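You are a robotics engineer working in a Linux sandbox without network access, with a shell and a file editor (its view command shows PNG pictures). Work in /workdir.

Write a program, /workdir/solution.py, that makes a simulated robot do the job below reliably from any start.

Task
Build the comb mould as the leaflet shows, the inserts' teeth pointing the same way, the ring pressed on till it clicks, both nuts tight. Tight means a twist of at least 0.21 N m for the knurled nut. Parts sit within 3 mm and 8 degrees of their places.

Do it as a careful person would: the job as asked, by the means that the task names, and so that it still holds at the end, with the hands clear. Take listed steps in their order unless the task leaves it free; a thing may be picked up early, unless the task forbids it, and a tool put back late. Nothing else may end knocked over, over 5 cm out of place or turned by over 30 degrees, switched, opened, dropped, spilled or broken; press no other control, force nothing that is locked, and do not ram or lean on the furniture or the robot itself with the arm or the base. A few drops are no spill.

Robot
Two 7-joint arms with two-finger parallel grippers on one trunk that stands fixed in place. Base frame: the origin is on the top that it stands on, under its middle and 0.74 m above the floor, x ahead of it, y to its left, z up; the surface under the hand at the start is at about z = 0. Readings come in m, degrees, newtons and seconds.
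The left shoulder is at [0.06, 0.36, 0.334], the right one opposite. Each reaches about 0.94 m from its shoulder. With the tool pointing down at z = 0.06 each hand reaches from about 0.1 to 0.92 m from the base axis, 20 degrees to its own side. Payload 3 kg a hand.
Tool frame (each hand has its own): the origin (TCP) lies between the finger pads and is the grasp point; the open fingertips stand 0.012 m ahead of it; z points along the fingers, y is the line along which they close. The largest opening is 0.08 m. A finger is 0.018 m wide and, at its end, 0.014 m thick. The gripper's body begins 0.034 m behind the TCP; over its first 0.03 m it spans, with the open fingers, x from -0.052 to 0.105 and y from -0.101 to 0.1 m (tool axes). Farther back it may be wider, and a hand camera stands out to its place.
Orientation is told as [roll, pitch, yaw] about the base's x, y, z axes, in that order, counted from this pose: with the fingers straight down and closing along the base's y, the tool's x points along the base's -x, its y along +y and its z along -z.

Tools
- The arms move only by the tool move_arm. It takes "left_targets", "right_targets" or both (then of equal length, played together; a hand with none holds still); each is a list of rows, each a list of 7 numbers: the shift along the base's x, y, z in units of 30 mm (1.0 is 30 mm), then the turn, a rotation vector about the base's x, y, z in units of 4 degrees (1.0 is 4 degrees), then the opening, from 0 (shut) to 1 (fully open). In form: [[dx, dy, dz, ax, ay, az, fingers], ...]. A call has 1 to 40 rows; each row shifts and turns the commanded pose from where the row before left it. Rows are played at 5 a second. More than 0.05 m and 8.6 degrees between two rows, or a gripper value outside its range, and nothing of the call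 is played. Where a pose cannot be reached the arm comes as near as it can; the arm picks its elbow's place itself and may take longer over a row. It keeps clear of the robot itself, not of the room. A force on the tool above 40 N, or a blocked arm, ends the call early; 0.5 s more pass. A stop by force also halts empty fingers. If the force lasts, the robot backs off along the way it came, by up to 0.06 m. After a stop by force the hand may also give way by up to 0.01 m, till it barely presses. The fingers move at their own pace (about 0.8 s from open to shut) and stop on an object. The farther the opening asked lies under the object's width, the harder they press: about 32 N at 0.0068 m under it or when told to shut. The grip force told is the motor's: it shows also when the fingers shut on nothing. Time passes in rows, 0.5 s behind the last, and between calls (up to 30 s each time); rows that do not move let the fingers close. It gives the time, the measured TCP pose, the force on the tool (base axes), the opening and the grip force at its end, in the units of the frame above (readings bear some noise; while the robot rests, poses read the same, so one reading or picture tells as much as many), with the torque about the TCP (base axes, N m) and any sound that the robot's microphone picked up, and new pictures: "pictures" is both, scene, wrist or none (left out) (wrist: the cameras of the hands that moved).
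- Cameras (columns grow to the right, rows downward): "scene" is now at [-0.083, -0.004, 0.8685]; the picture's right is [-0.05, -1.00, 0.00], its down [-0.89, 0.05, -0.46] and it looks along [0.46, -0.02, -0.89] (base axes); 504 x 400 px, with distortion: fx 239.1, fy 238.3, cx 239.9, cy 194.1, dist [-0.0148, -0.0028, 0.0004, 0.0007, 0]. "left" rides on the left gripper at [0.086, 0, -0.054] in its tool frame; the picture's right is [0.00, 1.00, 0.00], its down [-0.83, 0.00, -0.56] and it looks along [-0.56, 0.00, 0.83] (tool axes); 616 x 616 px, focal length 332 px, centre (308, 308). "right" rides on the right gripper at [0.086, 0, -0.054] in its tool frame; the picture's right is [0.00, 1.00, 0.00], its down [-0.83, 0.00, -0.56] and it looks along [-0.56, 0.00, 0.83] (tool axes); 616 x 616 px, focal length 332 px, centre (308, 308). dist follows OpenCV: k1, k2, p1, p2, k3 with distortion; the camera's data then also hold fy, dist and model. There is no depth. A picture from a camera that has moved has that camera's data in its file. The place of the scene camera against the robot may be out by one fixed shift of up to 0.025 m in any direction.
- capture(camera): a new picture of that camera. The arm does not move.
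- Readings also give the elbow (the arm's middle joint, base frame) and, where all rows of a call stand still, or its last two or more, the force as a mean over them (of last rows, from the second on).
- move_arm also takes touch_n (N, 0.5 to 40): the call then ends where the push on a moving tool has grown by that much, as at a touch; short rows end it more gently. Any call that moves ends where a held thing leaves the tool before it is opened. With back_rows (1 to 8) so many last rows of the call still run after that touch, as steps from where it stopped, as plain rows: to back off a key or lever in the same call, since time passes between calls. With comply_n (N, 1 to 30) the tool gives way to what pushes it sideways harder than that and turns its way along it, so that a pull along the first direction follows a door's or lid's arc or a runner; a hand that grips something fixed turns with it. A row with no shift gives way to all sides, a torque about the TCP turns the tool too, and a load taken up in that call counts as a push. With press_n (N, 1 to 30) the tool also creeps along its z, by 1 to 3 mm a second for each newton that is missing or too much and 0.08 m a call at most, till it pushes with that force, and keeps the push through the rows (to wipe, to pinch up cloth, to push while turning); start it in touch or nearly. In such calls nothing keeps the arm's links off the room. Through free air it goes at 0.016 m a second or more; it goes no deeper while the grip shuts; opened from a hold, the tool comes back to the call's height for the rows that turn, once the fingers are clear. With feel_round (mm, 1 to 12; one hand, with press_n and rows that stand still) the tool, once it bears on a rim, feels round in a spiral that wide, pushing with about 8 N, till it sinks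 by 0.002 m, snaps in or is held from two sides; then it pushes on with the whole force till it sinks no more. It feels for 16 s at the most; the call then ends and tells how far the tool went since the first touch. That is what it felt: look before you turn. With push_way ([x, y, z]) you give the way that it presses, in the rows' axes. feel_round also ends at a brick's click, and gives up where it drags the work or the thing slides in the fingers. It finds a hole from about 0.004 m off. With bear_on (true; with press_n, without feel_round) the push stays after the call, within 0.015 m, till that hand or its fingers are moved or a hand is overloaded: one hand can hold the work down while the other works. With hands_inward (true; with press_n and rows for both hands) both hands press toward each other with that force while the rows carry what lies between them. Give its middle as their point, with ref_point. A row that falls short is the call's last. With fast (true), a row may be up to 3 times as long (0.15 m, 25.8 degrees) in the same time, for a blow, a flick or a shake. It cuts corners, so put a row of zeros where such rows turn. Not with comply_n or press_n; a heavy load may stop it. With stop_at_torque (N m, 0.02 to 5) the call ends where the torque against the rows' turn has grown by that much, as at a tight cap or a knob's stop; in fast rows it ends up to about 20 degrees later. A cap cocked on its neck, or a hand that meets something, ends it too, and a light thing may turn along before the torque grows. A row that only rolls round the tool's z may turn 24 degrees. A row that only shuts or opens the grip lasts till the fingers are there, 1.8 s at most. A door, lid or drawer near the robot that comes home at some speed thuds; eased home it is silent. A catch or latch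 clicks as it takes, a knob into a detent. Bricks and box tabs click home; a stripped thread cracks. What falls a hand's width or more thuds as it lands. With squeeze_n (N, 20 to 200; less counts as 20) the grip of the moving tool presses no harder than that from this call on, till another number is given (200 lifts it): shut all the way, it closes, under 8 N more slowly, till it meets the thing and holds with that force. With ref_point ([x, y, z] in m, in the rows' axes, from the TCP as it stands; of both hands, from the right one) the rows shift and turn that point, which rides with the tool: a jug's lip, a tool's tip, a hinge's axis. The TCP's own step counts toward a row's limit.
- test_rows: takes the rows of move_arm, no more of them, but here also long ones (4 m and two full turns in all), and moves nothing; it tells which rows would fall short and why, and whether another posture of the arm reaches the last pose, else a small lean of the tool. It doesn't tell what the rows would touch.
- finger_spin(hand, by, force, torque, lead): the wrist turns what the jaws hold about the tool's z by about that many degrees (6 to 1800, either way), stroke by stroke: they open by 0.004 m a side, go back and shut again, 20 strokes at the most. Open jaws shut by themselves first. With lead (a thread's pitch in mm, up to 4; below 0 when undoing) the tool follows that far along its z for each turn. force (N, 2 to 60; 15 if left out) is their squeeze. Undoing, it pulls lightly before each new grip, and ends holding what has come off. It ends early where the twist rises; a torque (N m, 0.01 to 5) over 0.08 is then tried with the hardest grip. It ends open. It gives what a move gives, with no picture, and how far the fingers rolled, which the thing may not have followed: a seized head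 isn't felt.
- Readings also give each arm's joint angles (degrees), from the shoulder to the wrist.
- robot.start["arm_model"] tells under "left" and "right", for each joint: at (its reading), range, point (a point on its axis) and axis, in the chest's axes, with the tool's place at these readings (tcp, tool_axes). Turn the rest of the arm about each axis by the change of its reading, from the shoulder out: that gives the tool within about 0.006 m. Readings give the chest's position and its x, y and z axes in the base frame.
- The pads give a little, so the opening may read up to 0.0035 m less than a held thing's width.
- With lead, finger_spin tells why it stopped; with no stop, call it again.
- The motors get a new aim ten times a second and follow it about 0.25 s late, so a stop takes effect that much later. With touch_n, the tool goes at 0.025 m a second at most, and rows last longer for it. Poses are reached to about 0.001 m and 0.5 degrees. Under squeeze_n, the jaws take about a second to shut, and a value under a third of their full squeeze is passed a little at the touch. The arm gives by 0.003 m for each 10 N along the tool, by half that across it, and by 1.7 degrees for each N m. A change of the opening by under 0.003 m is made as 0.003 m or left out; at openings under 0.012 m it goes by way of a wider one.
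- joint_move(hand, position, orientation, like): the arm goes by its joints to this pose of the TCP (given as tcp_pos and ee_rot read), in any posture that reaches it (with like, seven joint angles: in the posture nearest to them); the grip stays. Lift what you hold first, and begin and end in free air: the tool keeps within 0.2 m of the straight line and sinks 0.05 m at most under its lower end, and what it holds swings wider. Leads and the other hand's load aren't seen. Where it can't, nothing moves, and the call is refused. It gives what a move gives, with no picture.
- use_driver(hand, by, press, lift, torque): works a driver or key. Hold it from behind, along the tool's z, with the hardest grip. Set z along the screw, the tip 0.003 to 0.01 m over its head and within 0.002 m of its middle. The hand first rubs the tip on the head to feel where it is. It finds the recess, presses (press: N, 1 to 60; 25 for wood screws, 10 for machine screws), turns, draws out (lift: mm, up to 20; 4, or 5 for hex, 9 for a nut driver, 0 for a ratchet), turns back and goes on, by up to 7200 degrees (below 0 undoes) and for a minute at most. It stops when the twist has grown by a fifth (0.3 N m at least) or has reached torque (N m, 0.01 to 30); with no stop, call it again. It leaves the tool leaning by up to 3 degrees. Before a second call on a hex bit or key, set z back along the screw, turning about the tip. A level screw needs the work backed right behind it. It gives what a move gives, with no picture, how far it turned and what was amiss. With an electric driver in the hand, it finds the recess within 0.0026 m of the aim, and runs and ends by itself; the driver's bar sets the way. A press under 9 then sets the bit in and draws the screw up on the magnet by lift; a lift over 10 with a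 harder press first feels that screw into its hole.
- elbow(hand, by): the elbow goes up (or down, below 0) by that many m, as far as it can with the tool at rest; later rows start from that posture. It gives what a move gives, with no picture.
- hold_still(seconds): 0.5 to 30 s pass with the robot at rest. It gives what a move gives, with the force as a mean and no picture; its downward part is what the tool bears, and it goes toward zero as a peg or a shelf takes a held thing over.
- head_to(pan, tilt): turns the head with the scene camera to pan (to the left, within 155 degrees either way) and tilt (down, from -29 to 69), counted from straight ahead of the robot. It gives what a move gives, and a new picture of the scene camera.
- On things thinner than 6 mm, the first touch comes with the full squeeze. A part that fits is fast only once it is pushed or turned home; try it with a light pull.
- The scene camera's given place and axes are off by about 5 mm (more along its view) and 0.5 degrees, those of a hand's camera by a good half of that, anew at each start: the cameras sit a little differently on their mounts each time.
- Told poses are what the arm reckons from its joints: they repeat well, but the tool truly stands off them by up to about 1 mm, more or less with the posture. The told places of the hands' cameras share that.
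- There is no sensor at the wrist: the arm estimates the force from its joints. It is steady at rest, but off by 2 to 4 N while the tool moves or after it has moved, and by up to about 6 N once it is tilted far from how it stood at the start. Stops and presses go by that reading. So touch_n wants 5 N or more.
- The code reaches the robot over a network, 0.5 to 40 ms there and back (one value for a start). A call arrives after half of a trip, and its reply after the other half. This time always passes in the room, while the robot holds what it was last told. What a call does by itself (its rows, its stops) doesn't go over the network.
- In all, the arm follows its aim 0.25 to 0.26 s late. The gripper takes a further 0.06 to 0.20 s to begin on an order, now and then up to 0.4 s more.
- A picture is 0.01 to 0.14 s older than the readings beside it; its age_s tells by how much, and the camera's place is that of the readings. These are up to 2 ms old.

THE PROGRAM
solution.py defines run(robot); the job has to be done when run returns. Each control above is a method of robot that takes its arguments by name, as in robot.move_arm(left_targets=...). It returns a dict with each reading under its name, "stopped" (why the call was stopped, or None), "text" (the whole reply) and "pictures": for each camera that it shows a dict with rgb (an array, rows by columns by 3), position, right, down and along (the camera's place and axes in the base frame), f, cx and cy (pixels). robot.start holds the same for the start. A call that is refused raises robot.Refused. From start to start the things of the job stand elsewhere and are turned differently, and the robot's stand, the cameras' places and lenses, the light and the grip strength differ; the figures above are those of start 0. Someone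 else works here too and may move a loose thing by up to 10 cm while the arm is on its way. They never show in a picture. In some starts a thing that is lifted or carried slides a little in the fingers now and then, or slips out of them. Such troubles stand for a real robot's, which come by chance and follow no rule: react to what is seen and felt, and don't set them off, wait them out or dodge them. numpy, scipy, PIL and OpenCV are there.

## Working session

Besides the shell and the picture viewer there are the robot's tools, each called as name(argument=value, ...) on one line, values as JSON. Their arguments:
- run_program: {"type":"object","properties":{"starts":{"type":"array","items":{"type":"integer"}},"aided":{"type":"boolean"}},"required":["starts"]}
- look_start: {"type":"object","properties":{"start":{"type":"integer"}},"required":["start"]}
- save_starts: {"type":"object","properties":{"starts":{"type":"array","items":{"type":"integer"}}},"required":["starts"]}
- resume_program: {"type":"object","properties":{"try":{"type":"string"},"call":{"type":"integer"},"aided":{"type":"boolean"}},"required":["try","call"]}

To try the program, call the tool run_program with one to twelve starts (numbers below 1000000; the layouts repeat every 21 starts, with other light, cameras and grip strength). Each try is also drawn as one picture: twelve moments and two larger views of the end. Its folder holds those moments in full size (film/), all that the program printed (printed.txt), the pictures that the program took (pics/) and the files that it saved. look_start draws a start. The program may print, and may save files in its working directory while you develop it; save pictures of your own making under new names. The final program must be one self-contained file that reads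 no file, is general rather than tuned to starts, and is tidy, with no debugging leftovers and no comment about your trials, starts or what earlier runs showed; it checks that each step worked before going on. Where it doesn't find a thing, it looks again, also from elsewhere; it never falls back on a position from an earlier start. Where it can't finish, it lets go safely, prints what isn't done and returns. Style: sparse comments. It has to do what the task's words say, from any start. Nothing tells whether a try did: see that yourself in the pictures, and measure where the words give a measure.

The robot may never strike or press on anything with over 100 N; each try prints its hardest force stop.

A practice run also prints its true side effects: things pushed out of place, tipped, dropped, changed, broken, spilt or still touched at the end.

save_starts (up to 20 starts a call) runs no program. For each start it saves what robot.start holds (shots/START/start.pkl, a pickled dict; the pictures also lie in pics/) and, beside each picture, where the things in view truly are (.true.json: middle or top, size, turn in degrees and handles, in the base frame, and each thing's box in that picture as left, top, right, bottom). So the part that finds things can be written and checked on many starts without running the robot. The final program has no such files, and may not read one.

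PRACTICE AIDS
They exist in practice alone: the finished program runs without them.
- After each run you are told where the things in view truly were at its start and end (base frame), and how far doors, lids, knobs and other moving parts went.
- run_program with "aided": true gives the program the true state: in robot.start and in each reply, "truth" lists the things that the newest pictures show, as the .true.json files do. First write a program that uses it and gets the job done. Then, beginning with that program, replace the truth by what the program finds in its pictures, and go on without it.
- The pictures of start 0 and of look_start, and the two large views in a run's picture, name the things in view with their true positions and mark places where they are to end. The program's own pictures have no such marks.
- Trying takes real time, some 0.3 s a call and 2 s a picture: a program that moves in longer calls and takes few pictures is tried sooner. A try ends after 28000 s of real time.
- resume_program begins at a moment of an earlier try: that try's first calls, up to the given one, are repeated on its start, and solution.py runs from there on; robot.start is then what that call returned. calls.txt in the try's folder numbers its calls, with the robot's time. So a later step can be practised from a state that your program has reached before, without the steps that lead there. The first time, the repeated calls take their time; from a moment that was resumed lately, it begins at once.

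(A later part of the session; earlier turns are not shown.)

```bash
cd /workdir && cat src/f_cell.py src/g_plan.py
```

```text
# ---------------------------------------------------------------- moving

PARTS = ["base", "ejector", "cavity", "brass", "copper", "top", "sprue", "ring"] + 2 * ["spacer", "spring", "bush", "nut"]
HOVER, OVER_STUDS, FINGER_GAP, LET_GO = 0.045, 0.117, 0.012, 0.006


class Trouble(Exception):
    """Something went wrong that a fresh look and a new attempt may put right."""


class Refusal(Trouble):
    """The robot would not take a call."""


class Arm:
    """One arm: tool is its measured pose, aim the commanded one, grip its load's pose in the tool frame."""

    def __init__(self, cell, name):
        self.cell, self.name, start = cell, name, cell.robot.start
        chest = shift(*start["chest position"])
        chest[:3, :3] = np.transpose(start["chest axes"])
        self.chain = Chain(start["arm_model"][name], chest)
        self.eye, self.bias, self.fingers, self.parked = Eye(), np.eye(4), 0.08, False
        self.load = self.grasp = self.grip = None
        self.read(start)
        self.aim = self.tool
        self.mount = inv(self.tool) @ View(start["pictures"][name], self.eye).told

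    def read(self, reply):
        self.tool = shift(*reply[f"{self.name}_tcp_pos"])
        self.tool[:3, :3] = Rotation.from_euler("xyz", reply[f"{self.name}_ee_rot"], degrees=True).as_matrix()
        self.tool = self.tool @ DOWN @ self.bias
        self.q = np.radians(reply[f"{self.name}_joint angles"])
        self.opening = reply[f"{self.name}_opening"]
        self.force = np.array(reply[f"{self.name}_force"])

    def call(self, control, aim=None, **arguments):
        reply = self.cell.call(control, **arguments)
        arrived = aim is not None and not reply["stopped"] and np.abs(aim - self.tool)[:3, 3].max() < 0.008
        self.aim = aim if arrived else self.tool
        if self.load:
            thing = self.load
            thing.pose = self.tool @ self.grip
            if "left the tool" in (reply["stopped"] or "") or self.opening < self.grasp.width - 0.005:
                self.load = None
                note("SLIP at", thing.pose[:3, 3] * 1e3, "in base", (inv(self.cell.base.pose) @ thing.pose)[:3, 3] * 1e3, reply["time_s"])
                self.cell.lose(thing, "slipped out")
        return reply

    def boxes(self):
        held = [(self.grip @ shift(*b[:3]), b[3:]) for b in self.load.shape.boxes] if self.load else []
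        return hand_boxes(max(self.opening, self.fingers)) + held

    def rows(self, rows, aim=None, **how):
        targets = [[*map(float, row), self.fingers / 0.08] for row in rows]
        return self.call("move_arm", aim, **{f"{self.name}_targets": targets}, **how)

    def move(self, goal, pace=0.012, **how):
        """A straight line to the goal in rows of at most pace; tells whether it ran to its end."""
        step, swing = goal[:3, 3] - self.aim[:3, 3], np.degrees(rotvec_of(goal @ inv(self.aim)))
        count = min(int(max(np.linalg.norm(step) / pace, np.linalg.norm(swing) / 4)) + 1, 40)
        self.parked = False
        return not self.rows([np.r_[step / 0.03, swing / 4] / count] * count, goal, **how)["stopped"]

    def go(self, goal):
        if not self.move(goal):
            raise Trouble(f"the {self.name} arm was stopped")

    def rise(self, free=HOVER):
        """Goes straight up till the hand and its load are above whatever they are among."""
        tips = self.tool @ shift(z=0.015)
        lowest = min(self.load.bottom(), tips[2, 3]) if self.load else tips[2, 3]
        if self.cell.over_mould(self.load.pose if self.load else tips, 0.03):
            free = max(free, OVER_STUDS)
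        if lowest < free - 0.004:
            self.go(up(self.aim, free - lowest))

    def set_fingers(self, opening):
        if opening != self.fingers:
            self.fingers = opening
            self.rows(np.zeros((3, 6)), self.aim)

    def let_go(self):
        self.load = None
        self.set_fingers(min(self.grasp.width + LET_GO, 0.08))

    def swing(self, q, splits=3):
        """Moves by the joints, in shorter swings if the robot finds no way for a long one."""
        pose = self.chain.tool(q)[0]
        angles = Rotation.from_matrix((pose @ DOWN)[:3, :3]).as_euler("xyz", degrees=True)
        self.parked = False
        try:
            reply = self.call("joint_move", pose @ self.bias, hand=self.name, position=pose[:3, 3].tolist(),
                              orientation=angles.tolist(), like=np.degrees(q).tolist())
        except Refusal:
            note("refused", splits, np.degrees(self.q), np.degrees(q))
            if not splits:
                raise
            self.swing((self.q + q) / 2, splits - 1)
            self.swing(q, splits - 1)
        else:
            if reply["stopped"]:
                raise Refusal(reply["stopped"])

    def travel(self, q):
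        way = self.cell.space(self).route(self.q, q, self.boxes(), 0.015, low=bool(self.load))
        try:
            if way is None:
                raise Refusal(f"no free way for the {self.name} arm")
            for posture in way:
                self.swing(posture)
        except Refusal:
            self.chain.shun([q, self.q] if way else q)
            raise

    def park(self):
        if self.parked:
            return
        postures = np.radians([(swing, -lean, 0, 115, 0, 65 + lean, swing)
                               for lean in (40, 55) for swing in (0, -15, 15, -30, 30)])
        room = self.cell.space(self).room(postures, self.boxes())
        self.travel(postures[np.minimum(room, 0.04).argmax()])
        self.parked = True

    def look(self):
        self.call("hold_still", self.aim, seconds=0.5)
        picture = self.cell.robot.capture(camera=self.name)["pictures"][self.name]
        view = View(picture, self.eye, self.mount, self.opening)
        if self.load:
            self.load.pose = view.tool @ self.grip
            view.blind += self.load.blocks()
        return view


class Cell:
    """The robot and what it knows of the bench."""

    def __init__(self, robot):
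        self.robot, self.things = robot, []
        self.tape = self.leaflet = self.base = None
        self.arms = [Arm(self, name) for name in HANDS]
        self.surveyed, self.clicks, self.rng = False, 0, np.random.default_rng(0)

    def call(self, control, **arguments):
        try:
            reply = getattr(self.robot, control)(**arguments)
        except self.robot.Refused as refusal:
            raise Refusal(f"{control} was refused: {refusal}") from refusal
        for arm in self.arms:
            arm.read(reply)
        self.clicks += any(sound in str(reply.get("heard")) for sound in ("snap", "click"))
        return reply

    def other(self, arm):
        return self.arms[1 - self.arms.index(arm)]

    def space(self, arm, but=(), other_parked=False):
        other = self.other(arm)
        cloud = [POST, other.chain.beads(PARK if other_parked else other.q), thing_beads(self.leaflet)]
        cloud += [thing_beads(t) for t in self.things if t is not arm.load and t not in but]
        solids = [planes @ inv(self.tape.pose) for planes in WALLS] + [EASEL @ inv(self.leaflet.pose)]
        return Space(arm.chain, solids, np.vstack(cloud), 0.0 if self.surveyed else 0.11)

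    def scene_pictures(self):
        yield self.robot.start["pictures"]["scene"]
        for pan, tilt in ((0, 55), (20, 55), (-20, 55)):
            yield self.call("head_to", pan=pan, tilt=tilt)["pictures"]["scene"]

    def find_room(self, views):
        """Finds bench and leaflet with the scene camera and corrects them by the hands' views."""
        for picture in self.scene_pictures():
            scene = View(picture, Eye())
            match, self.leaflet, bench = find_leaflet(scene, find_bench(scene))
            if match > 0.4:
                break
        else:
            raise Trouble("the bench and the leaflet can't be found")
        self.tape = Thing("tape", bench, tape_shape())
        search(views, self.tape, 0.04, 2, [self.leaflet])
        self.leaflet.pose = self.tape.pose @ inv(bench) @ self.leaflet.pose
        search(views, self.leaflet, 0.03, 3)
        fit(views, [self.tape, self.leaflet], [self.leaflet])

    def viewpoints(self, spots, height, sides=3):
        """For each arm, postures from which the spots are seen from several sides."""
        low, high = spots.min(0) - height, spots.max(0) + height
        places = grid(span(low[0], high[0], height / 3), span(low[1], high[1], height / 3), np.arange(0, 360, 60))
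        poses = placed(shift(z=height), places) @ DOWN
        cameras = poses @ self.arms[0].mount
        rays = (spots - cameras[:, None, :3, 3]) @ poses[:, :3, :3]
        slope = rays[..., :2] / rays[..., 2:]
        cover = (np.abs(slope[..., 0] + 0.36) < 0.44) & (np.abs(slope[..., 1]) < 0.62)
        away = cameras[:, None, :2, 3] - spots[:, :2]
        side = (np.arctan2(away[..., 1], away[..., 0]) / np.pi * 2 % 4).astype(int) % 4
        options = []
        for arm in self.arms:
            reach = np.linalg.norm(poses[:, :2, 3] - arm.chain.shoulder[:2], axis=1)
            own_side = poses[:, 1, 3] * np.sign(arm.chain.shoulder[1]) > -0.12
            ks = np.flatnonzero(cover.any(1) & own_side & (poses[:, 0, 3] > 0.16) & (reach > 0.3) & (reach < 0.8))
            q, valid = arm.chain.solve(poses[ks])
            space = self.space(arm, other_parked=True)
            options += [(k, arm, space, posture, 1 - 0.3 * reach[k]) for k, posture in zip(ks[valid], q[valid])]
        ks, ease = np.array([o[0] for o in options], int), np.array([o[4] for o in options])
        worth, index, plan = np.ones((len(spots), 4)), np.arange(len(spots)), {arm: [] for arm in self.arms}
        while len(ks):
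            gain = (cover[ks] * worth[index, side[ks]]).sum(1) * ease
            k, arm, space, posture, _ = options[gain.argmax()]
            if gain.max() < 0.3 ** (sides - 1) * min(len(spots), 30):
                break
            ease[gain.argmax()] = 0
            if space.room(posture, hand_boxes(0.08))[0] > 0.035:
                plan[arm].append(posture)
                worth[cover[k]] *= 0.3
                worth[index[cover[k]], side[k, cover[k]]] *= 0.3
        return plan

    def tour(self, spots, height, sides=3):
        views = []
        for arm, postures in self.viewpoints(spots, height, sides).items():
            if postures:
                self.other(arm).park()
                arm.set_fingers(0.0 if arm.load else 0.08)
            while postures:
                nearest = np.argmin([np.abs((q - arm.q) * (1, 1, 1, 1, 1, 1, 0.4)).max() for q in postures])
                try:
                    arm.travel(postures.pop(nearest))
                    views.append(arm.look())
                except Trouble as trouble:
                    print("a view is left out:", trouble)
        return views

    def bench_spots(self):
        spots = apply(flat(self.tape.pose), grid(span(-0.55, 0.55, 0.04), span(-0.38, 0.34, 0.04), [0.0]))
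        reach = np.min([np.linalg.norm(spots[:, :2] - arm.chain.shoulder[:2], axis=1) for arm in self.arms], 0)
        free = self.space(self.arms[0]).from_solids(spots[:, None]) > 0.01
        return spots[free & (spots[:, 0] > 0.02) & (reach > 0.11) & (reach < 0.93)]

    def obstacles(self):
        """The things that are known to stand somewhere."""
        return [t for t in self.things if not (t.lost or t.seated and self.base.lost)
                and all(t is not arm.load for arm in self.arms)] + [self.leaflet]

    def face_base(self):
        """The base looks the same from both sides; its -y, where the teeth will point, is to face the robot."""
        if self.base.pose[:2, 1] @ self.base.pose[:2, 3] < 0:
            self.base.pose = self.base.pose @ turn(z=180)

    def survey(self):
        """Looks the bench over, calibrates the hand cameras and finds the parts."""
        first = [View(self.robot.start["pictures"][arm.name], arm.eye, arm.mount) for arm in self.arms]
        for view in first:
            view.eye.sight([view])
        self.find_room(first)
        spots = self.bench_spots()
        views = first + self.tour(spots, 0.24)
        eyes = [arm.eye for arm in self.arms]
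        for eye in eyes:
            eye.sight([v for v in views if v.eye is eye])
        fit(views, [self.tape, self.leaflet], [self.leaflet], eyes=eyes)
        self.things = recognise(views, [*PARTS, "stand"], spots, [self.leaflet])
        for thing in self.things:
            thing.pose = flat(thing.pose)
        fit(views, self.things + [self.tape], self.obstacles(), eyes=eyes)
        for arm in self.arms:
            arm.bias = shift(*finger_offset([v for v in views if v.eye is arm.eye]))
            arm.mount, arm.tool, arm.aim = inv(arm.bias) @ arm.mount, arm.tool @ arm.bias, arm.aim @ arm.bias
        for kind in PARTS:
            if len(self.things_of(kind)) < PARTS.count(kind):
                self.things.append(Thing(kind, shift(x=-9.0)))
                self.things[-1].lost = True
        self.base = self.things_of("base")[0]
        self.base.seated = self.surveyed = True
        self.face_base()
        return True

    def over_mould(self, pose, margin=0.0):
        return self.base and (np.abs((inv(self.base.pose) @ pose)[:2, 3]) < self.base.shape.size[:2] / 2 + margin).all()

    def things_of(self, kind):
        return [thing for thing in self.things if thing.kind == kind]

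    def lose(self, thing, how):
        thing.lost = True
        raise Trouble(f"the {thing.kind} {how}")

    def mould_spots(self):
        """Places on top of the plates and blocks of the mould."""
        tops = [thing.blocks()[0] for thing in self.things if thing.seated and not thing.shape.round]
        return np.vstack([apply(T, grid(span(-x, x, 0.04), span(-y, y, 0.04), [z])) for T, (x, y, z) in tops])

    def place_base(self, pose):
        change = pose @ inv(self.base.pose)
        for thing in self.things:
            if thing.seated:
                thing.pose = change @ thing.pose

    def take_stock(self, views, spots):
        """Checks the loose things among the spots, and finds the lost ones that the views show there."""
        for thing in self.obstacles()[:-1]:
            near = best_views(views, thing, self.obstacles())
            if not thing.seated and len(near) > 1 and np.linalg.norm(spots - thing.pose[:3, 3], axis=1).min() < 0.03:
                thing.lost = confirm(near, copy.copy(thing), self.obstacles(), reaches=(3, 2, 1.5)) < 0.8 * FOUND
        lost = [thing for thing in self.things if thing.lost]
        for found in recognise(views, [thing.kind for thing in lost], spots, self.obstacles(), fallen=True):
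            thing = min((t for t in lost if t.lost and t.kind == found.kind), key=lambda t: gap(t.pose, found.pose))
            if thing is self.base:
                self.place_base(min(spun([flat(found.pose)], 180), key=lambda p: -p[:2, 0] @ thing.pose[:2, 0]))
            else:
                thing.pose, thing.stance = found.pose, found.stance
            thing.lost = False

    def look_for(self, thing, more_spots):
        """Looks for a lost thing around its last place, then farther and farther from it."""
        for arm in self.arms:
            arm.rise(0.1)
        thing.pose = up(thing.pose, -thing.bottom())
        spots = self.bench_spots()
        if not self.base.lost:
            spots = np.vstack([spots, self.mould_spots(), more_spots])
        for reach, height in ((0.14, 0.2), (0.3, 0.22), (np.inf, self.rng.uniform(0.18, 0.28))):
            near = spots[np.linalg.norm(spots[:, :2] - thing.pose[:2, 3], axis=1) < reach]
            views = self.tour(near, height) if len(near) else []
            if views:
                self.take_stock(views, near)
            if not thing.lost:
                return
        raise Trouble(f"the {thing.kind} can't be found")


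# ---------------------------------------------------------------- choosing grasps

# How high over a part's foot the fingertips take it, in mm.
TIPS = {"spacer": 17, "ejector": 4, "spring": 11, "cavity": 3, "brass": 8.5, "copper": 8.5, "bush": 3,
        "top": 4, "sprue": 12.5, "ring": 3, "nut": 5}
LEANS = (0, 15, -15, 25, -25, 35, -33, 45, 52)

# The tool's pose in the part's frame when shut, how far to the side of that the open hand comes down,
# and the stance in which the part is set down again.
Grasp = namedtuple("Grasp", "arm tool width side cost stance", defaults=[UPRIGHT])


def lowest(boxes, tools):
    return np.min([apply(tools @ T, CORNERS * half)[..., 2].min(-1) for T, half in boxes], 0)


def leaning(tilt):
    """The tool leaning about the line along which it closes, with its lowest corner at z = 0."""
    tool = turn(y=tilt) @ DOWN
    return up(tool, -lowest(hand_boxes(0.0)[:1], tool))


def hand_fits(thing, tools, width, stance):
    """With which of the tool poses, given in the part's frame, is the hand clear of the part and of the bench?"""
    boxes, body = hand_boxes(width), apply(inv(thing.pose), thing_beads(thing)[:, :3])
    clear = np.min([box_distance(tools @ T, half, body).min(1) for T, half in boxes[4:]], 0) > 2 * MM
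    return clear & (lowest(boxes, stance @ tools) > 1.5 * MM)


def with_sides(arms, grasp):
    return [grasp._replace(arm=arm, side=side * MM, cost=grasp.cost + abs(side) / 5)
            for arm in arms for side in (0, 9, -9)]


def grasps_for(arms, thing, fetching):
    """Grasps for an upright part; for fetching they may lean and lie off its middle."""
    size, tips, grasps = thing.extent, TIPS[thing.kind] * MM, []
    yaws, tilts, offsets = (0, 180), (0,), (0, 0.12, -0.12) if thing.kind == "ejector" else (0,)
    if fetching:
        tips = np.clip(size[2] - 11 * MM, 2 * MM, tips)
        yaws, tilts, offsets = (0, 90, 180, 270), LEANS, (0, 0.12, -0.12, 0.24, -0.24)
    elif thing.kind == "spacer":
        yaws, tilts, offsets = (90, 270), (0, 28), (0, 0.24)
    if thing.spins:
        yaws, offsets = (0,), (0, 0.006 / size[0]) if fetching else (0,)
    for yaw, tilt, offset in itertools.product(yaws, tilts, offsets):
        length, width = size[:2] if yaw % 180 == 0 else size[1::-1]
        tool = turn(z=yaw) @ shift(offset * length, 0, tips) @ leaning(tilt)
        if width < 0.06 and hand_fits(thing, tool[None], width, UPRIGHT)[0]:
            cost = abs(tilt) / (40 if tilt > 0 else 25) + abs(offset) * length / (0.003 if thing.spins else 0.03)
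            grasp = Grasp(None, tool, width, 0.0, cost)
            grasps += with_sides(arms, grasp) if fetching else [grasp._replace(arm=arm) for arm in arms]
    return grasps


def pad_share(thing, tools):
    """How much of a firm hold the pads get on the part from each of the tool poses, up to 1."""
    middle, half = np.split(thing.shape.boxes[0], 2)
    if thing.shape.round:
        half = half * Z
    else:
        half = half * (np.abs(tools[0, :3, 1]) < 0.5)
    core = middle + grid(*[span(-h, h, MM) for h in half])
    x, _, z = np.moveaxis(apply(inv(tools), core), -1, 0)
    count = ((np.abs(x) < 8 * MM) & (z > -5 * MM) & (z < 11 * MM)).sum(1)
    return np.minimum(count / (9 if thing.shape.round else 120), 1)


def turning_grasps(arms, thing):
    """Grasps for a fallen part, which turn it towards upright about the line along which the fingers close."""
    shape, now, grasps = thing.shape, tilt_of(thing.stance), []
    for yaw, tilt in itertools.product((0,) if thing.spins else range(0, 360, 180 if shape.round else 90), LEANS):
        lying = turn(z=-yaw) @ thing.stance
        length, width, height = np.ptp(apply(lying, shape.hull()), axis=0)
        places = grid(span(-0.6 * length, 0.6 * length, max(1.5 * MM, length / 20)), [0], span(2 * MM, height, height / 8))
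        tools = np.array([inv(lying) @ shift(*place) @ leaning(tilt) for place in places])
        hold = pad_share(thing, tools)
        tools, hold = tools[hold > 0.4], hold[hold > 0.4]
        if width > 0.06 or not len(tools):
            continue
        cost = 3 * (1 - hold) + np.linalg.norm(tools[:, :3, 3] - shape.boxes[0, :3], axis=1) / 0.03
        cost[~hand_fits(thing, tools, width, thing.stance)] = np.inf
        for then, way in itertools.product(shape.tilts, (1, -1)):
            stance = shape.resting(turn(y=way * (now - then)) @ lying)
            lean = tilt + way * (now - then)
            if then < now + 1 and abs(tilt_of(stance) - then) < 1 and min(LEANS) - 6 < lean < max(LEANS) + 6:
                total = np.where(hand_fits(thing, tools, width, stance), cost, np.inf)
                if total.min() < np.inf:
                    total += (abs(tilt) + abs(lean)) / 60 + then / 8
                    grasps += with_sides(arms, Grasp(None, tools[total.argmin()], width, 0.0, total.min(), stance))
    return grasps


def fetch_grasps(arms, thing):
    return grasps_for(arms, thing, True) if thing.upright else turning_grasps(arms, thing)


def pushes_for(arms, thing, heading):
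    """Poses of the nearly shut hand just behind the part, for a push along the heading."""
    size, pushes = thing.extent, []
    length = size[0] if thing.spins or heading % 180 == 0 else size[1]
    for yaw, tilt in itertools.product(range(0, 360, 30), (0, 15, -15, 25, -25, 35, 45)):
        tool = up(turn(z=yaw) @ leaning(tilt), 3 * MM)
        corners = np.vstack([apply(tool @ T, CORNERS * half) for T, half in hand_boxes(FINGER_GAP)])
        corners = corners[corners[:, 2] < size[2] + 5 * MM]
        front = corners[:, 0].max()
        aside = corners[corners[:, 0] > front - MM, 1].mean()
        tool = inv(thing.stance) @ turn(z=heading) @ shift(-length / 2 - front - 3 * MM, -aside) @ tool
        cost = abs(tilt) / 40 + (0 if yaw % 180 == 0 else 1 if yaw % 90 == 0 else 2)
        pushes += [Grasp(arm, tool, 0.0, 0.0, cost) for arm in arms if front < 0.03]
    return pushes


def opening_for(grasp):
    return min(grasp.width + FINGER_GAP + 2 * abs(grasp.side), 0.08)


def rise_at(cell, thing, pose):
    """How far above this place the part is free to travel."""
    return OVER_STUDS - thing.bottom(pose) if cell.over_mould(pose) else HOVER


class Visits:
    """What it costs to bring a hand down to each place with each grasp: guessed first, worked out on demand.

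    With most_drop the part is set down, and may be let go that far above the place; without, it is picked up.
    """

    def __init__(self, cell, thing, places, grasps, most_drop=None):
        self.picking, self.most_drop, self.grasps = most_drop is None, most_drop or 0.0, grasps
        self.rise = rise_at(cell, thing, places.reshape(-1, 4, 4)[0])
        self.spaces = {arm: cell.space(arm, but=[thing], other_parked=True) for arm in cell.arms}
        self.tools = places[..., None, :, :] @ np.array([g.tool @ shift(y=g.side * self.picking) for g in grasps])
        shape = self.tools.shape[:-2]
        self.cost, self.drop, self.q = np.full(shape, np.inf), np.full(shape, np.nan), np.zeros((*shape, 2, 7))
        for arm in {g.arm for g in grasps}:
            own = np.broadcast_to([g.arm is arm for g in grasps], shape)
            above, high = arm.chain.solve(up(self.tools[own], self.rise))
            below, low = arm.chain.solve(self.tools[own], above)
            self.q[own] = q = np.stack([above, below], 1)
            play = np.minimum(q - arm.chain.low, arm.chain.high - q).min((1, 2))
            valid = high & low & (np.abs(above - below).max(1) < 1.2)
            self.cost[own] = np.where(valid, 0.03 / (np.abs(play) + 0.03) + 1.0 + 8 * arm.chain.shunned(above), np.inf)
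        if self.picking:
            self.cost += [g.cost + 0.2 * g.arm.parked for g in grasps]

    def entry(self, index):
        """This table's entry for an index into tables that are broadcast together."""
        return tuple(k % n for k, n in zip(index[-self.cost.ndim:], self.cost.shape))

    def refine(self, k):
        """Puts the room around hand and arm into a guessed cost; tells whether that was still to do."""
        if not np.isnan(self.drop[k]):
            return False
        grasp = self.grasps[k[-1]]
        space, boxes = self.spaces[grasp.arm], hand_boxes(opening_for(grasp) if self.picking else grasp.width + LET_GO)
        heights = np.r_[span(0, self.most_drop, 0.002), span(self.most_drop, self.rise, 0.012)]
        poses = np.array([up(self.tools[k], h) for h in heights])
        pads = boxes[:2] + hand_boxes(grasp.width)[:2] * bool(grasp.side)
        room = np.minimum(space.hand_room(poses, pads, floor=False), space.hand_room(poses, boxes[2:]))
        room = np.minimum.accumulate(room[::-1])[::-1]
        costs = np.where((room > 1.4 * MM) & (heights <= self.most_drop), 0.005 / np.maximum(room, MM) + heights / 0.006, np.inf)
        links = space.link_room(space.chain.frames(self.q[k])).min() if costs.min() < np.inf else 0.0
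        self.cost[k] += costs.min() + 0.015 / links - 1.0 if links > 0.003 else np.inf
        self.drop[k] = heights[costs.argmin()]
        return True


def cheapest_way(*tables, extra=0.0):
    """The cost and the index of the cheapest combination of visits, or None."""
    while True:
        total = sum(table.cost for table in tables) + extra
        best = np.unravel_index(total.argmin(), total.shape)
        if total[best] == np.inf:
            return None
        if not any(table.refine(table.entry(best)) for table in tables):
            return total[best], best


def free_spots(cell, thing, count=8):
    """Places on the bench, well apart, where the part can be set down; and what speaks against each."""
    spots = cell.bench_spots()
    space = cell.space(cell.arms[0], but=[thing], other_parked=True)
    cloud = np.vstack([space.cloud, cell.arms[0].chain.pedestal])
    cloud = cloud[cloud[:, 2] < 0.12]
    room = np.min(np.linalg.norm(spots[:, None, :2] - cloud[:, :2], axis=2) - cloud[:, 3], 1)
    room = np.minimum(room, space.from_solids(spots[:, None])) - np.linalg.norm(thing.shape.size) / 2
    inner = (np.abs(apply(inv(cell.tape.pose), spots)[:, :2]) < (0.42, 0.24)).all(1)
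    way = sum(np.linalg.norm(spots - pose[:3, 3], axis=1) for pose in (thing.pose, cell.base.pose))
    awkward = np.linalg.norm(spots[:, :2] - (0.48, 0), axis=1)
    cost = np.where(inner & (room > 0.01), 0.04 / np.clip(room, 0.01, 0.08) + 2 * way + 4 * awkward, np.inf)
    chosen = []
    for k in np.argsort(cost)[:np.isfinite(cost).sum()]:
        if len(chosen) < count and all(np.linalg.norm(spots[k] - spots[j]) > 0.09 for j in chosen):
            chosen.append(k)
    return [shift(*spots[k, :2]) for k in chosen], cost[chosen]
```

```bash
cd /workdir && cat src/h_work.py src/i_do.py; cat exp/debug.py
```

```text
# ---------------------------------------------------------------- the steps of the leaflet

# In mm: the seat along its host and over the bench, the way from first contact down to it, the most it may slide alone.
Step = namedtuple("Step", "kind host x z lead drop")
STEPS = [
    Step("spacer", "base", -STUD, 16, 81, 18), Step("spacer", "base", STUD, 16, 81, 18),
    Step("ejector", "base", 0, 16, 9, 4),
    Step("spring", "ejector", -RETURN_PIN, 26, 29, 20), Step("spring", "ejector", RETURN_PIN, 26, 29, 20),
    Step("cavity", "base", 0, 48, 49, 0),
    Step("brass", "cavity", -25.2, 58, 6, 0), Step("copper", "cavity", 25.2, 58, 6, 0),
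    Step("bush", "base", -STUD, 64, 33, 0), Step("bush", "base", STUD, 64, 33, 0),
    Step("top", "base", 0, 64, 33, 0),
    Step("sprue", "top", 0, 73, 11, 0),
    Step("ring", "sprue", 0, 84, 12, 0),
    Step("nut", "base", -STUD, 84, 13, 0), Step("nut", "base", STUD, 84, 13, 0),
]
DEAR = 12.0

# The part's pose as it is taken, its turn on its seat, and how far above the seat the hand lets go.
Plan = namedtuple("Plan", "cost thing pose grasp yaw drop", defaults=[None, None])


def seat_of(cell, step):
    host = cell.things_of(step.host)[0]
    place = inv(cell.base.pose) @ host.pose
    yaw = 0.0 if host.spins else wrap(yaw_of(place), 180)
    return cell.base.pose @ planar(*place[:2, 3], yaw) @ shift(step.x * MM, 0, step.z * MM)


def like_poses(thing, pose):
    return spun([pose], 0, 15) if thing.spins else pose[None]


def seat_visits(cell, thing, step, grasps):
    seats = spun([seat_of(cell, step)], thing.shape.period, 15)
    return seats, Visits(cell, thing, seats, grasps, step.drop * MM)


def direct_plan(cell, thing, step, held=None):
    """How to bring the part to its seat with one grasp: any good one, or the one it is held with."""
    if not thing.upright:
        return None
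    grasps, poses = [held] if held else grasps_for(cell.arms, thing, False), like_poses(thing, thing.pose)
    seats, put = seat_visits(cell, thing, step, grasps)
    way = cheapest_way(put, extra=np.zeros((1, 1, 1))) if held else cheapest_way(put, Visits(cell, thing, poses[:, None], grasps))
    if way is None:
        return None
    cost, (p, s, g) = way
    return Plan(cost, thing, poses[p], grasps[g], yaw_of(inv(seats[0]) @ seats[s]), put.drop[s, g])


def fetch_plan(cell, thing):
    """How to get hold of the part at all, to set it down somewhere handier."""
    grasps, poses = fetch_grasps(cell.arms, thing), like_poses(thing, thing.pose)
    way = cheapest_way(Visits(cell, thing, poses, grasps)) if grasps else None
    return way and Plan(way[0], thing, poses[way[1][0]], grasps[way[1][1]])


def resting_place(cell, thing, held, step):
    """Where to set the held part down so that the next grasp brings it to its seat, or nearer to upright."""
    spots, costs = free_spots(cell, thing)
    places = spun(spots, 0)[:, None] @ held.stance
    extra = np.repeat(costs, len(places) // len(spots))[:, None, None]
    put, rested = Visits(cell, thing, places, [held], 0.0), Thing(thing.kind, held.stance, stance=held.stance)
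    grasps = grasps_for(cell.arms, rested, False) if rested.upright else turning_grasps(cell.arms, rested)
    grasps = sorted((g for g in grasps if not g.side), key=lambda g: g.cost)[:16]
    onward = [Visits(cell, thing, places, grasps)] if grasps else []
    if rested.upright:
        onward.append(seat_visits(cell, thing, step, grasps)[1])
    way = cheapest_way(put, *onward, extra=extra) or cheapest_way(put, extra=extra)
    if way is None:
        raise Trouble(f"no free place for the {thing.kind}")
    return places[way[1][0], 0]


def shove_plan(cell, thing):
    """A push that brings a part which no grasp can reach to where one can: the hand's pose and the part's way."""
    start, options = thing.pose, []
    space = cell.space(cell.arms[0], but=[thing], other_parked=True)
    body = [(shift(*b[:3]), b[3:]) for b in thing.shape.boxes]
    for heading, length in itertools.product(range(0, 360, 30 if thing.spins else 90), (0.02, 0.035, 0.07)):
        way = (thing.footing @ turn(z=heading))[:3, 0] * length
        poses = np.array([shift(*part) @ start for part in span(way / 4, way, 0.01)])
        pushes = pushes_for(cell.arms, thing, heading)
        if space.hand_room(poses, body, floor=False).min() > 0.004:
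            found = cheapest_way(Visits(cell, thing, start, pushes), Visits(cell, thing, poses[-1], pushes))
            thing.pose = poses[-1]
            fetch = found and fetch_plan(cell, thing)
            thing.pose = start
            if fetch:
                options.append((found[0] + fetch.cost + 10 * length, pushes[found[1][0]], way))
    if not options:
        raise Trouble(f"no hand can get at the {thing.kind}")
    return min(options, key=lambda option: option[0])[1:]


# ---------------------------------------------------------------- handling parts

TIGHT, PITCH, STROKE = 0.21, 1.25, 130
# How far above its seat a part that has to be made fast comes to rest.
FASTENED = {"ring": 0.003, "nut": 0.007}
CLOSE_UP = (8, 6, 4, 3, 2, 2)


def posture_for(arm, pose):
    q, valid = arm.chain.solve(pose[None])
    if not valid[0]:
        raise Trouble(f"a place is out of the {arm.name} arm's reach")
    return q[0]


def glances(cell, arm, pose, offsets, back=True):
    """Views from the reachable offsets (towards the camera, sideways, up) and at last from the tool pose itself."""
    q = posture_for(arm, pose)
    aside, valid = arm.chain.solve(np.array([shift(*d) @ pose for d in apply(turn(z=yaw_of(pose)), np.array(offsets))]), q)
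    postures = [*aside[valid & (cell.space(arm).room(aside, arm.boxes()) > 0.012)]] + [q] * back
    views = []
    for posture in postures:
        arm.travel(posture)
        views.append(arm.look())
    return views


def reach_for(cell, thing, grasp):
    """Measures the part from close by and brings the open fingers down around it."""
    arm, planned, rise = grasp.arm, thing.pose, rise_at(cell, thing, thing.pose)
    local = grasp.tool @ shift(y=grasp.side)
    cell.other(arm).park()
    arm.set_fingers(opening_for(grasp))
    views = glances(cell, arm, up(planned @ local, rise), [(-0.06, 0, 0.04)])
    search(views, thing, 0.01, 12, cell.obstacles())
    spread = sigma(5, 0.7, 0.1, 5) if thing.footing[2, 3] < 0.005 else sigma(5, 1, 2, 5)
    if confirm(views, thing, cell.obstacles(), spread=spread, reaches=CLOSE_UP) < FOUND:
        thing.pose = planned
        cell.lose(thing, "isn't where it was")
    thing.level()
    if thing.spins:
        thing.pose = shift(*(thing.pose - planned)[:3, 3]) @ planned
    if np.abs(apply(thing.pose @ local, CORNERS * 0.05) - apply(planned @ local, CORNERS * 0.05)).max() > 0.005:
        raise Trouble(f"the {thing.kind} has moved a little")
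    above = arm.q
    arm.go(up(thing.pose @ local, rise - 0.005))
    if not arm.move(thing.pose @ local, pace=0.005, touch_n=10):
        arm.chain.shun(above)
        cell.lose(thing, "or something near it was in the fingers' way")


def take(cell, plan):
    arm, thing, grasp = plan.grasp.arm, plan.thing, plan.grasp
    thing.pose = plan.pose
    reach_for(cell, thing, grasp)
    arm.set_fingers(0.0)
    note("held", round(arm.opening * 1e3, 1), round(grasp.width * 1e3, 1))
    if abs(arm.opening - grasp.width) > 0.004:
        arm.set_fingers(opening_for(grasp))
        cell.lose(thing, "didn't come between the fingers")
    along, _, deep = (inv(arm.tool) @ thing.pose @ grasp.tool)[:3, 3]
    arm.load, arm.grip = thing, shift(along, 0, deep) @ inv(grasp.tool)
    arm.grasp = grasp._replace(tool=inv(arm.grip), side=0.0)


def shove(cell, thing):
    push, way = shove_plan(cell, thing)
    reach_for(cell, thing, push)
    arm, begin = push.arm, push.arm.tool
    arm.move(shift(*way) @ arm.aim, pace=0.004, touch_n=15)
    back = shift(*-0.004 * unit(way))
    thing.pose = back @ shift(*(arm.tool - begin)[:3, 3] * (1, 1, 0)) @ thing.pose
    arm.go(back @ arm.aim)
    arm.rise()


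def check_grip(cell, arm, view):
    """Measures how the load sits between the fingers; tells whether it has slid."""
    thing, view = arm.load, copy.copy(view)
    thing.pose, view.blind = view.tool @ inv(arm.grasp.tool), view.blind[:5]
    if thing.kind == "spring":
        view.keep_yellow()
    sway = 0.0 if thing.shape.round else 1.0
    slides = grid(span(-2 - 8 * sway, 2 + 8 * sway, 0.5), span(-4, 14, 0.5), span(-15 * sway, 15 * sway, 2.5))
    level = view.tool @ turn(y=-np.degrees(np.arcsin(-view.tool[2, 0])))
    poses = level @ np.array([shift(x * MM, 0, z * MM) @ turn(y=pitch) for x, z, pitch in slides]) @ inv(level) @ thing.pose
    size = np.linalg.norm(slides * (2, 1, 0.7), axis=1)
    scores = edge_scores([view], thing, poses, cell.obstacles()) - 0.004 * size - 0.08 * (size > 1.4)
    slid = size[scores.argmax()] > 1.4
    spread = np.r_[0.7 * MM, 0.3 * MM, 0.4 * MM, np.radians([0.3, 1.0, 0.3])]
    if slid:
        thing.pose, spread = poses[scores.argmax()], spread * (1, 1, 3, 1, 1 + 2 * sway, 1)
    rating = confirm([view], thing, cell.obstacles(), spread=spread, axes=view.tool, reaches=CLOSE_UP[2:])
    arm.grip = inv(view.tool) @ thing.pose
    note("grip %.2f" % rating, slides[scores.argmax()] if slid else "", arm.grip @ arm.grasp.tool)
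    if slid:
        arm.grasp = arm.grasp._replace(tool=inv(arm.grip))
    return slid


def put_down(cell, arm, step):
    """Sets the load down on a free spot of the bench."""
    thing, turned = arm.load, not arm.load.upright
    arm.rise()
    place = resting_place(cell, thing, arm.grasp, step)
    arm.travel(posture_for(arm, up(place, HOVER) @ inv(arm.grip)))
    above = arm.q
    if arm.move(up(place, 0.012) @ inv(arm.grip), pace=0.005, touch_n=10):
        arm.move(up(place, -0.004) @ inv(arm.grip), pace=0.002, touch_n=6)
    height = thing.pose[2, 3] - place[2, 3]
    note("put down", height * 1e3, place[:3, 3] * 1e3)
    if height > 0.012:
        arm.chain.shun(above)
        raise Trouble("something lies on the free spot")
    arm.let_go()
    thing.pose, thing.stance = up(thing.pose, -height), arm.grasp.stance
    thing.level()
    thing.lost = turned
    arm.rise(max(HOVER, thing.extent[2] + 0.01))


def measure_mould(cell, views, step, screens=()):
    """Brings the base, all that sits on it, and the part that carries the next one up to date."""
    base = copy.copy(cell.base)
    others = [thing for thing in (*cell.obstacles(), *screens) if thing is not cell.base]
    search(views, base, 0.004, 2, others)
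    rating = confirm(views, base, others, spread=sigma(3, 0.5, 0.1, 2), reaches=CLOSE_UP)
    base.level()
    note("base %.2f" % rating, inv(cell.base.pose) @ base.pose)
    if rating < FOUND:
        cell.base.lost = True
        raise Trouble("the base isn't where it was")
    cell.place_base(base.pose)
    host = cell.things_of(step.host)[0]
    if host is not cell.base:
        rating = confirm(views, host, [cell.base, *others], spread=sigma(0.7, 0.3, 0.1, 1), reaches=CLOSE_UP[2:])
        note("host %.2f" % rating, inv(base.pose) @ host.pose)


def bring_over(cell, plan, step):
    """Carries the load to just above its first contact; gives the plan, made anew if the load has slid."""
    arm, thing = plan.grasp.arm, plan.thing
    arm.rise()
    offsets = [(0, 0.11, 0.07), (0, -0.11, 0.07)] if thing.shape.size[0] > 0.09 else [(-0.07, 0.03, 0.01)]
    over = OVER_STUDS - seat_of(cell, step)[2, 3]
    views = glances(cell, arm, tool_over_seat(cell, plan, step, over), offsets)
    for height in (over, (step.lead + 5) * MM):
        if height < over:
            arm.go(tool_over_seat(cell, plan, step, over))
            arm.go(tool_over_seat(cell, plan, step, height))
            views.append(arm.look())
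        measure_mould(cell, views, step)
        if check_grip(cell, arm, views[-1]):
            plan = direct_plan(cell, thing, step, arm.grasp)
            if plan is None:
                raise Trouble(f"the {thing.kind} has slid too far in the fingers")
            return bring_over(cell, plan, step)
    return plan


def tool_over_seat(cell, plan, step, height):
    return up(seat_of(cell, step) @ turn(z=plan.yaw), height) @ inv(plan.grasp.arm.grip)


def lower_in(cell, plan, step, depth):
    """Lowers the load to that height above its seat, feeling round wherever it bears on a rim."""
    arm, seat = plan.grasp.arm, seat_of(cell, step)

    def height():
        return plan.thing.pose[2, 3] - seat[2, 3]

    arm.go(tool_over_seat(cell, plan, step, (step.lead + 3) * MM))
    for force in (8, 12, 16, 20, 24):
        arm.move(up(arm.aim, (depth or -2 * MM) - height()), pace=0.002, touch_n=force)
        note("down", (inv(seat) @ plan.thing.pose)[:3, 3] * 1e3, arm.force)
        if height() < depth + (2.2 if force < 10 else 3.5) * MM:
            return
        reply = arm.rows(np.zeros((5, 6)), press_n=force + 2, feel_round=3, push_way=[0, 0, -1])
        note("felt", (inv(seat) @ plan.thing.pose)[:3, 3] * 1e3, (reply["stopped"] or "")[28:60])
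        if height() < depth + 2.2 * MM:
            return
    raise Trouble(f"the {step.kind} doesn't go down to its seat")


def sits(cell, thing, step):
    """Is the part on its seat? If so it is noted as seated."""
    seats = spun([seat_of(cell, step)], thing.shape.period or 360)
    seat = max(seats, key=lambda pose: pose[:2, 0] @ thing.pose[:2, 0])
    error = inv(seat) @ thing.pose
    in_place = np.abs(error[:2, 3]).max() < 2 * MM and -4 * MM < error[2, 3] < 2 * MM
    thing.seated = bool(in_place and tilt_of(error) < 4 and (thing.spins or abs(yaw_of(error)) < 5))
    note("SEAT", thing.seated, error)
    if thing.seated:
        thing.pose = seat @ flat(error)
    return thing.seated


def check_seat(cell, arm, thing, step, yaw):
    """Looks at the part that was just let go, and tells whether it sits."""
    thing.lost = True
    arm.rise()
    views = [arm.look(), *glances(cell, arm, arm.aim, [(-0.03, 0.05, 0.02), (-0.03, -0.05, 0.02)], back=False)]
    thing.pose = seat_of(cell, step) @ turn(z=yaw)
    measure_mould(cell, views, step, [thing])
    thing.pose = seat = seat_of(cell, step) @ turn(z=yaw)
    poses = np.array([up(seat, height * MM) for height in span(-1, step.lead + 2, 0.5)])
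    thing.pose = poses[edge_scores(views, thing, poses, cell.obstacles()).argmax()]
    rating = confirm(views, thing, cell.obstacles(), spread=sigma(1, 1, 2, 3), reaches=CLOSE_UP)
    note("seen %.2f" % rating)
    if rating < 0.9 * FOUND:
        cell.lose(thing, "isn't on its seat")
    thing.lost = False
    return sits(cell, thing, step)


def press_ring(cell, arm):
    """Pushes the ring down, harder each time, till it is heard to click."""
    for force in (14, 22, 30, 30):
        if not cell.clicks:
            arm.rows(np.zeros((12, 6)), press_n=force)
            note("press", force, arm.tool[2, 3] * 1e3, cell.clicks)
    return bool(cell.clicks)


def stroke(arm, axis, grip, twist):
    """One turn of the wrist on the nut; tells what stopped it, if anything.

    The wrist is wound back first, since near its limit the elbow would swing out.
    """
    arm.go(axis @ turn(z=yaw_of(arm.tool @ DOWN)) @ DOWN)
    sense = np.sign(arm.chain.frames(arm.q)[0, 6, 2, 2])
    back = STROKE / 2 + sense * (15 - np.degrees(arm.q[6]))
    arm.rows([(0, 0, 0, 0, 0, back / 4 / 14)] * 14)
    reply = arm.call("finger_spin", hand=arm.name, by=STROKE, force=grip, torque=twist, lead=PITCH)
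    arm.fingers = arm.grasp.width + FINGER_GAP
    note("spun", np.degrees(arm.q).astype(int), (arm.tool - axis)[:3, 3] * 1e3, reply["fingers rolled"], reply["stopped"])
    return reply["stopped"]


def run_down(cell, arm, step):
    """Spins the nut down its stud and pulls it up; tells whether it is tight."""
    axis = shift(*arm.tool[:2, 3], (seat_of(cell, step) @ inv(arm.grip))[2, 3] + 0.002)

    def spin(grips, twist):
        stops = (stroke(arm, axis, grip, twist) for grip in grips)
        return "torque asked for" in next(filter(None, stops), "")

    arm.let_go()
    spin([20] * 18 + [60] * 6, 1.4 * TIGHT)
    # Weak fingers slip on the knurl before they reach the higher twist; the lower one then has to be met.
    return spin([60], 2.1 * TIGHT) or spin([60] * 6, 1.2 * TIGHT)


def started(cell, thing, step):
    """Is it a ring or a nut that is on already, and needs only to be made fast?"""
    error = inv(seat_of(cell, step)) @ thing.pose
    return step.kind in FASTENED and np.hypot(*error[:2, 3]) < 3 * MM and error[2, 3] < 9 * MM and tilt_of(error) < 10


def set_in(cell, plan, step):
    arm, thing = plan.grasp.arm, plan.thing
    if not started(cell, thing, step):
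        plan = bring_over(cell, plan, step)
        cell.clicks = 0
        lower_in(cell, plan, step, FASTENED.get(step.kind, plan.drop))
    fast = press_ring(cell, arm) if step.kind == "ring" else run_down(cell, arm, step) if step.kind == "nut" else True
    arm.let_go()
    thing.seated = check_seat(cell, arm, thing, step, plan.yaw) and fast
    return thing.seated


def advance(cell, step):
    """Makes one move towards the step; tells whether the step is done."""
    seat_line = np.array([up(seat_of(cell, step), h * MM)[:3, 3] for h in span(0, step.lead, 4)])
    if cell.base.lost:
        cell.look_for(cell.base, seat_line)
        return False
    for arm in cell.arms:
        if arm.load:
            put_down(cell, arm, step)
        arm.rise()
    checkpoint(cell, step)
    loose = [thing for thing in cell.things_of(step.kind) if not thing.seated]
    for thing in loose:
        if thing.lost:
            cell.look_for(thing, seat_line)
            if step.kind not in FASTENED and sits(cell, thing, step):
                return True
    loose = [t for t in loose if cell.over_mould(t.pose)] or [t for t in loose if not t.upright] or loose
    direct = min(filter(None, (direct_plan(cell, thing, step) for thing in loose)), key=lambda p: p.cost, default=None)
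    fetch = None
    if direct is None or direct.cost > DEAR and not started(cell, direct.thing, step):
        fetch = min(filter(None, (fetch_plan(cell, thing) for thing in loose)), key=lambda p: p.cost, default=None)
    plan = fetch or direct
    note("==", step.kind, "shove" if plan is None else ("fetch" if fetch else "direct", plan.grasp.arm.name, round(float(plan.cost), 1), plan.drop, int(np.degrees(np.arcsin((plan.pose @ plan.grasp.tool)[2, 0])))))
    if plan is None:
        shove(cell, loose[0])
        return False
    take(cell, plan)
    return not fetch and set_in(cell, plan, step)


def attempt(action, tries):
    """Repeats the action till it tells of success."""
    for _ in range(tries):
        try:
            if action():
                return True
        except Trouble as trouble:
            print(f"Trying again: {trouble}.")
    return False


def withdraw(cell):
    for arm in cell.arms:
        if arm.load:
            put_down(cell, arm, next(step for step in STEPS if step.kind == arm.load.kind))
        arm.rise()
        arm.park()
    return True


def build(cell, steps):
    left = list(itertools.dropwhile(lambda step: attempt(lambda: advance(cell, step), 14), steps))
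    attempt(lambda: withdraw(cell), 4)
    print("Not done: " + ", ".join(step.kind for step in left) + "." if left else "The mould is built.")


def run(robot):
    cell = Cell(robot)
    if attempt(cell.survey, 3):
        build(cell, STEPS)
    else:
        print("Nothing is done: the bench couldn't be looked over.")


import pickle,time,os,traceback,base64
np.set_printoptions(precision=1,suppress=True,linewidth=170)
_CROPS=[]; _LOG=[]; _NOTES=[]; _N=[0]; _STATES={}; _ON=[False]
def _fmt(x):
    if isinstance(x,np.ndarray) and x.shape==(4,4): return '(%.1f %.1f %.1f|%.1f %.1f %.1f)'%(*x[:3,3]*1e3,*np.degrees(rotvec_of(x)))
    return '%.3g'%x if isinstance(x,float) else str(x)
_T=[0]
def note(*a): _NOTES.append('%d %.0fs '%(_N[0],_T[0])+' '.join(map(_fmt,a)))
_print=print
def print(*a): note('PRINT',*a); _print(_N[0],*a)
def checkpoint(cell,step):
    T=cell.things; idx=lambda t:None if t is None else [x is t for x in T].index(True)
    _STATES[_N[0]]=dict(step=STEPS.index(step),things=[(t.kind,t.pose,t.stance,t.seated,t.lost) for t in T],
        tape=cell.tape.pose,leaflet=cell.leaflet.pose,model=cell.robot.start['arm_model'],
        arms=[dict(error=a.eye.error,sighted=a.eye.sighted,load=idx(a.load),grasp=a.grasp and tuple(a.grasp)[1:],
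                   own={k:getattr(a,k) for k in ('bias','fingers','parked','aim','mount','grip')}) for a in cell.arms])
    note('checkpoint',step.kind)
def _restore(robot,S):
    robot.start=dict(robot.start,arm_model=S['model'])
    pic=dict(right=[1,0,0],down=[0,1,0],along=[0,0,1],position=[0,0,0],f=1,cx=1,cy=1,rgb=np.zeros((4,4,3)))
    robot.start['pictures']=dict(left=pic,right=pic); c=Cell(robot); T=[]
    c.tape=Thing('tape',S['tape'],tape_shape()); c.leaflet=Thing('leaflet',S['leaflet'],leaflet_shape()); c.surveyed=True
    for k,p,st,se,m in S['things']:
        t=Thing(k,p,stance=UPRIGHT if st is None else st); t.seated=se; T.append(t); c.things.append(t); t.lost=m
        if k=='base': c.base=t
    for a,d in zip(c.arms,S['arms']):
        a.eye.error,a.eye.sighted=d['error'],d['sighted']; a.__dict__.update(d['own']); a.read(robot.start)
        a.load=None if d['load'] is None else T[d['load']]; a.grasp=d['grasp'] and Grasp(a,*d['grasp'])
    _ON[0]=True
    return c
def _overlay(view,t,others,size=250):
    uv=np.clip(view.project(apply(t.pose,t.shape.rows[:,:3])),0,615); c=(uv.max(0)+uv.min(0))/2
    r=np.ptp(uv,axis=0).max()/2+22; s=size/2/r
    M=np.array([[-s,0,size/2+s*c[0]],[0,-s,size/2+s*c[1]]])
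    im=cv2.warpAffine(view.rgb,M,(size,size),flags=cv2.INTER_CUBIC); im=(255*(im/255.)**.65).astype('u1')
    for q in view.project(apply(t.pose,outline(view,t,others)[0]))@M[:,:2].T+M[:,2]: cv2.circle(im,tuple((q*16).astype(int)),9,(255,0,255),-1,cv2.LINE_AA,4)
    return im
_confirm=confirm
def _pack(v): return dict(call=getattr(v,'call',0),told=v.told,mount=v.mount,blind=v.blind,error=v.eye.error.copy(),focal=v.focal,middle=v.middle)
def confirm(views,thing,others,**how):
    before=thing.pose.copy(); r=_confirm(views,thing,others,**how)
    if _ON[0]:
        _LOG.append(dict(call=_N[0],kind=thing.kind,stance=thing.stance,before=before,after=thing.pose.copy(),rating=r,how=how,views=[_pack(v) for v in views],others=[(o.kind,o.pose.copy()) for o in others if o is not thing]))
        if 'spread' in how and 'axes' not in how and how['spread'][0]>.004 and 'reaches' in how: note('see',thing.kind,'%.2f'%r,thing.pose[:3,3]*1e3)
    return r
_look=Arm.look
def _lk(self):
    v=_look(self); v.call=_N[0]; return v
Arm.look=_lk
_survey=Cell.survey
def _sv(self):
    _survey(self); _ON[0]=True; note('found',len(self.things),[(a.eye.error[:3]*1e3,a.bias[:3,3]*1e3) for a in self.arms]); return True
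Cell.survey=_sv
_CELL=[None]; _init=Cell.__init__
def _in(self,r): _CELL[0]=self; _init(self,r)
Cell.__init__=_in
class _Count:
    def __init__(s,r): s._r=r; s.start=r.start; s.Refused=r.Refused
    def __getattr__(s,k):
        f=getattr(s._r,k)
        def g(**a):
            _N[0]+=1; r=f(**a); _T[0]=r.get('time_s',_T[0])
            if r.get('stopped') and not ('touch_n' in a or 'press_n' in a): note('stopped',k,r['stopped'][:150])
            extra=[l for l in r.get('text','').split('\n') if 'sound' in l or 'heard' in l]
            if extra: note('SOUND',extra)
            return r
        return g
_run=run
_RESUME=None
def _experiment(cell,S): build(cell,STEPS[S['step']:])
def run(robot):
    t=time.time(); robot=_Count(robot)
    try:
        if _RESUME:
            _N[0],S=pickle.loads(base64.b64decode(_RESUME)); _experiment(_restore(robot,S),S)
        else: _run(robot)
    except SystemExit: pass
    except Exception: print(traceback.format_exc()[-700:])
    _print('done',[t.kind[:3] for t in _CELL[0].things if not t.seated],[t.kind for t in _CELL[0].things if t.lost])
    pickle.dump((_LOG,_STATES),open('log.pkl','wb')); open('notes.txt','w').write('\n'.join(_NOTES)+'\n'); _print('real s',round(time.time()-t))
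```

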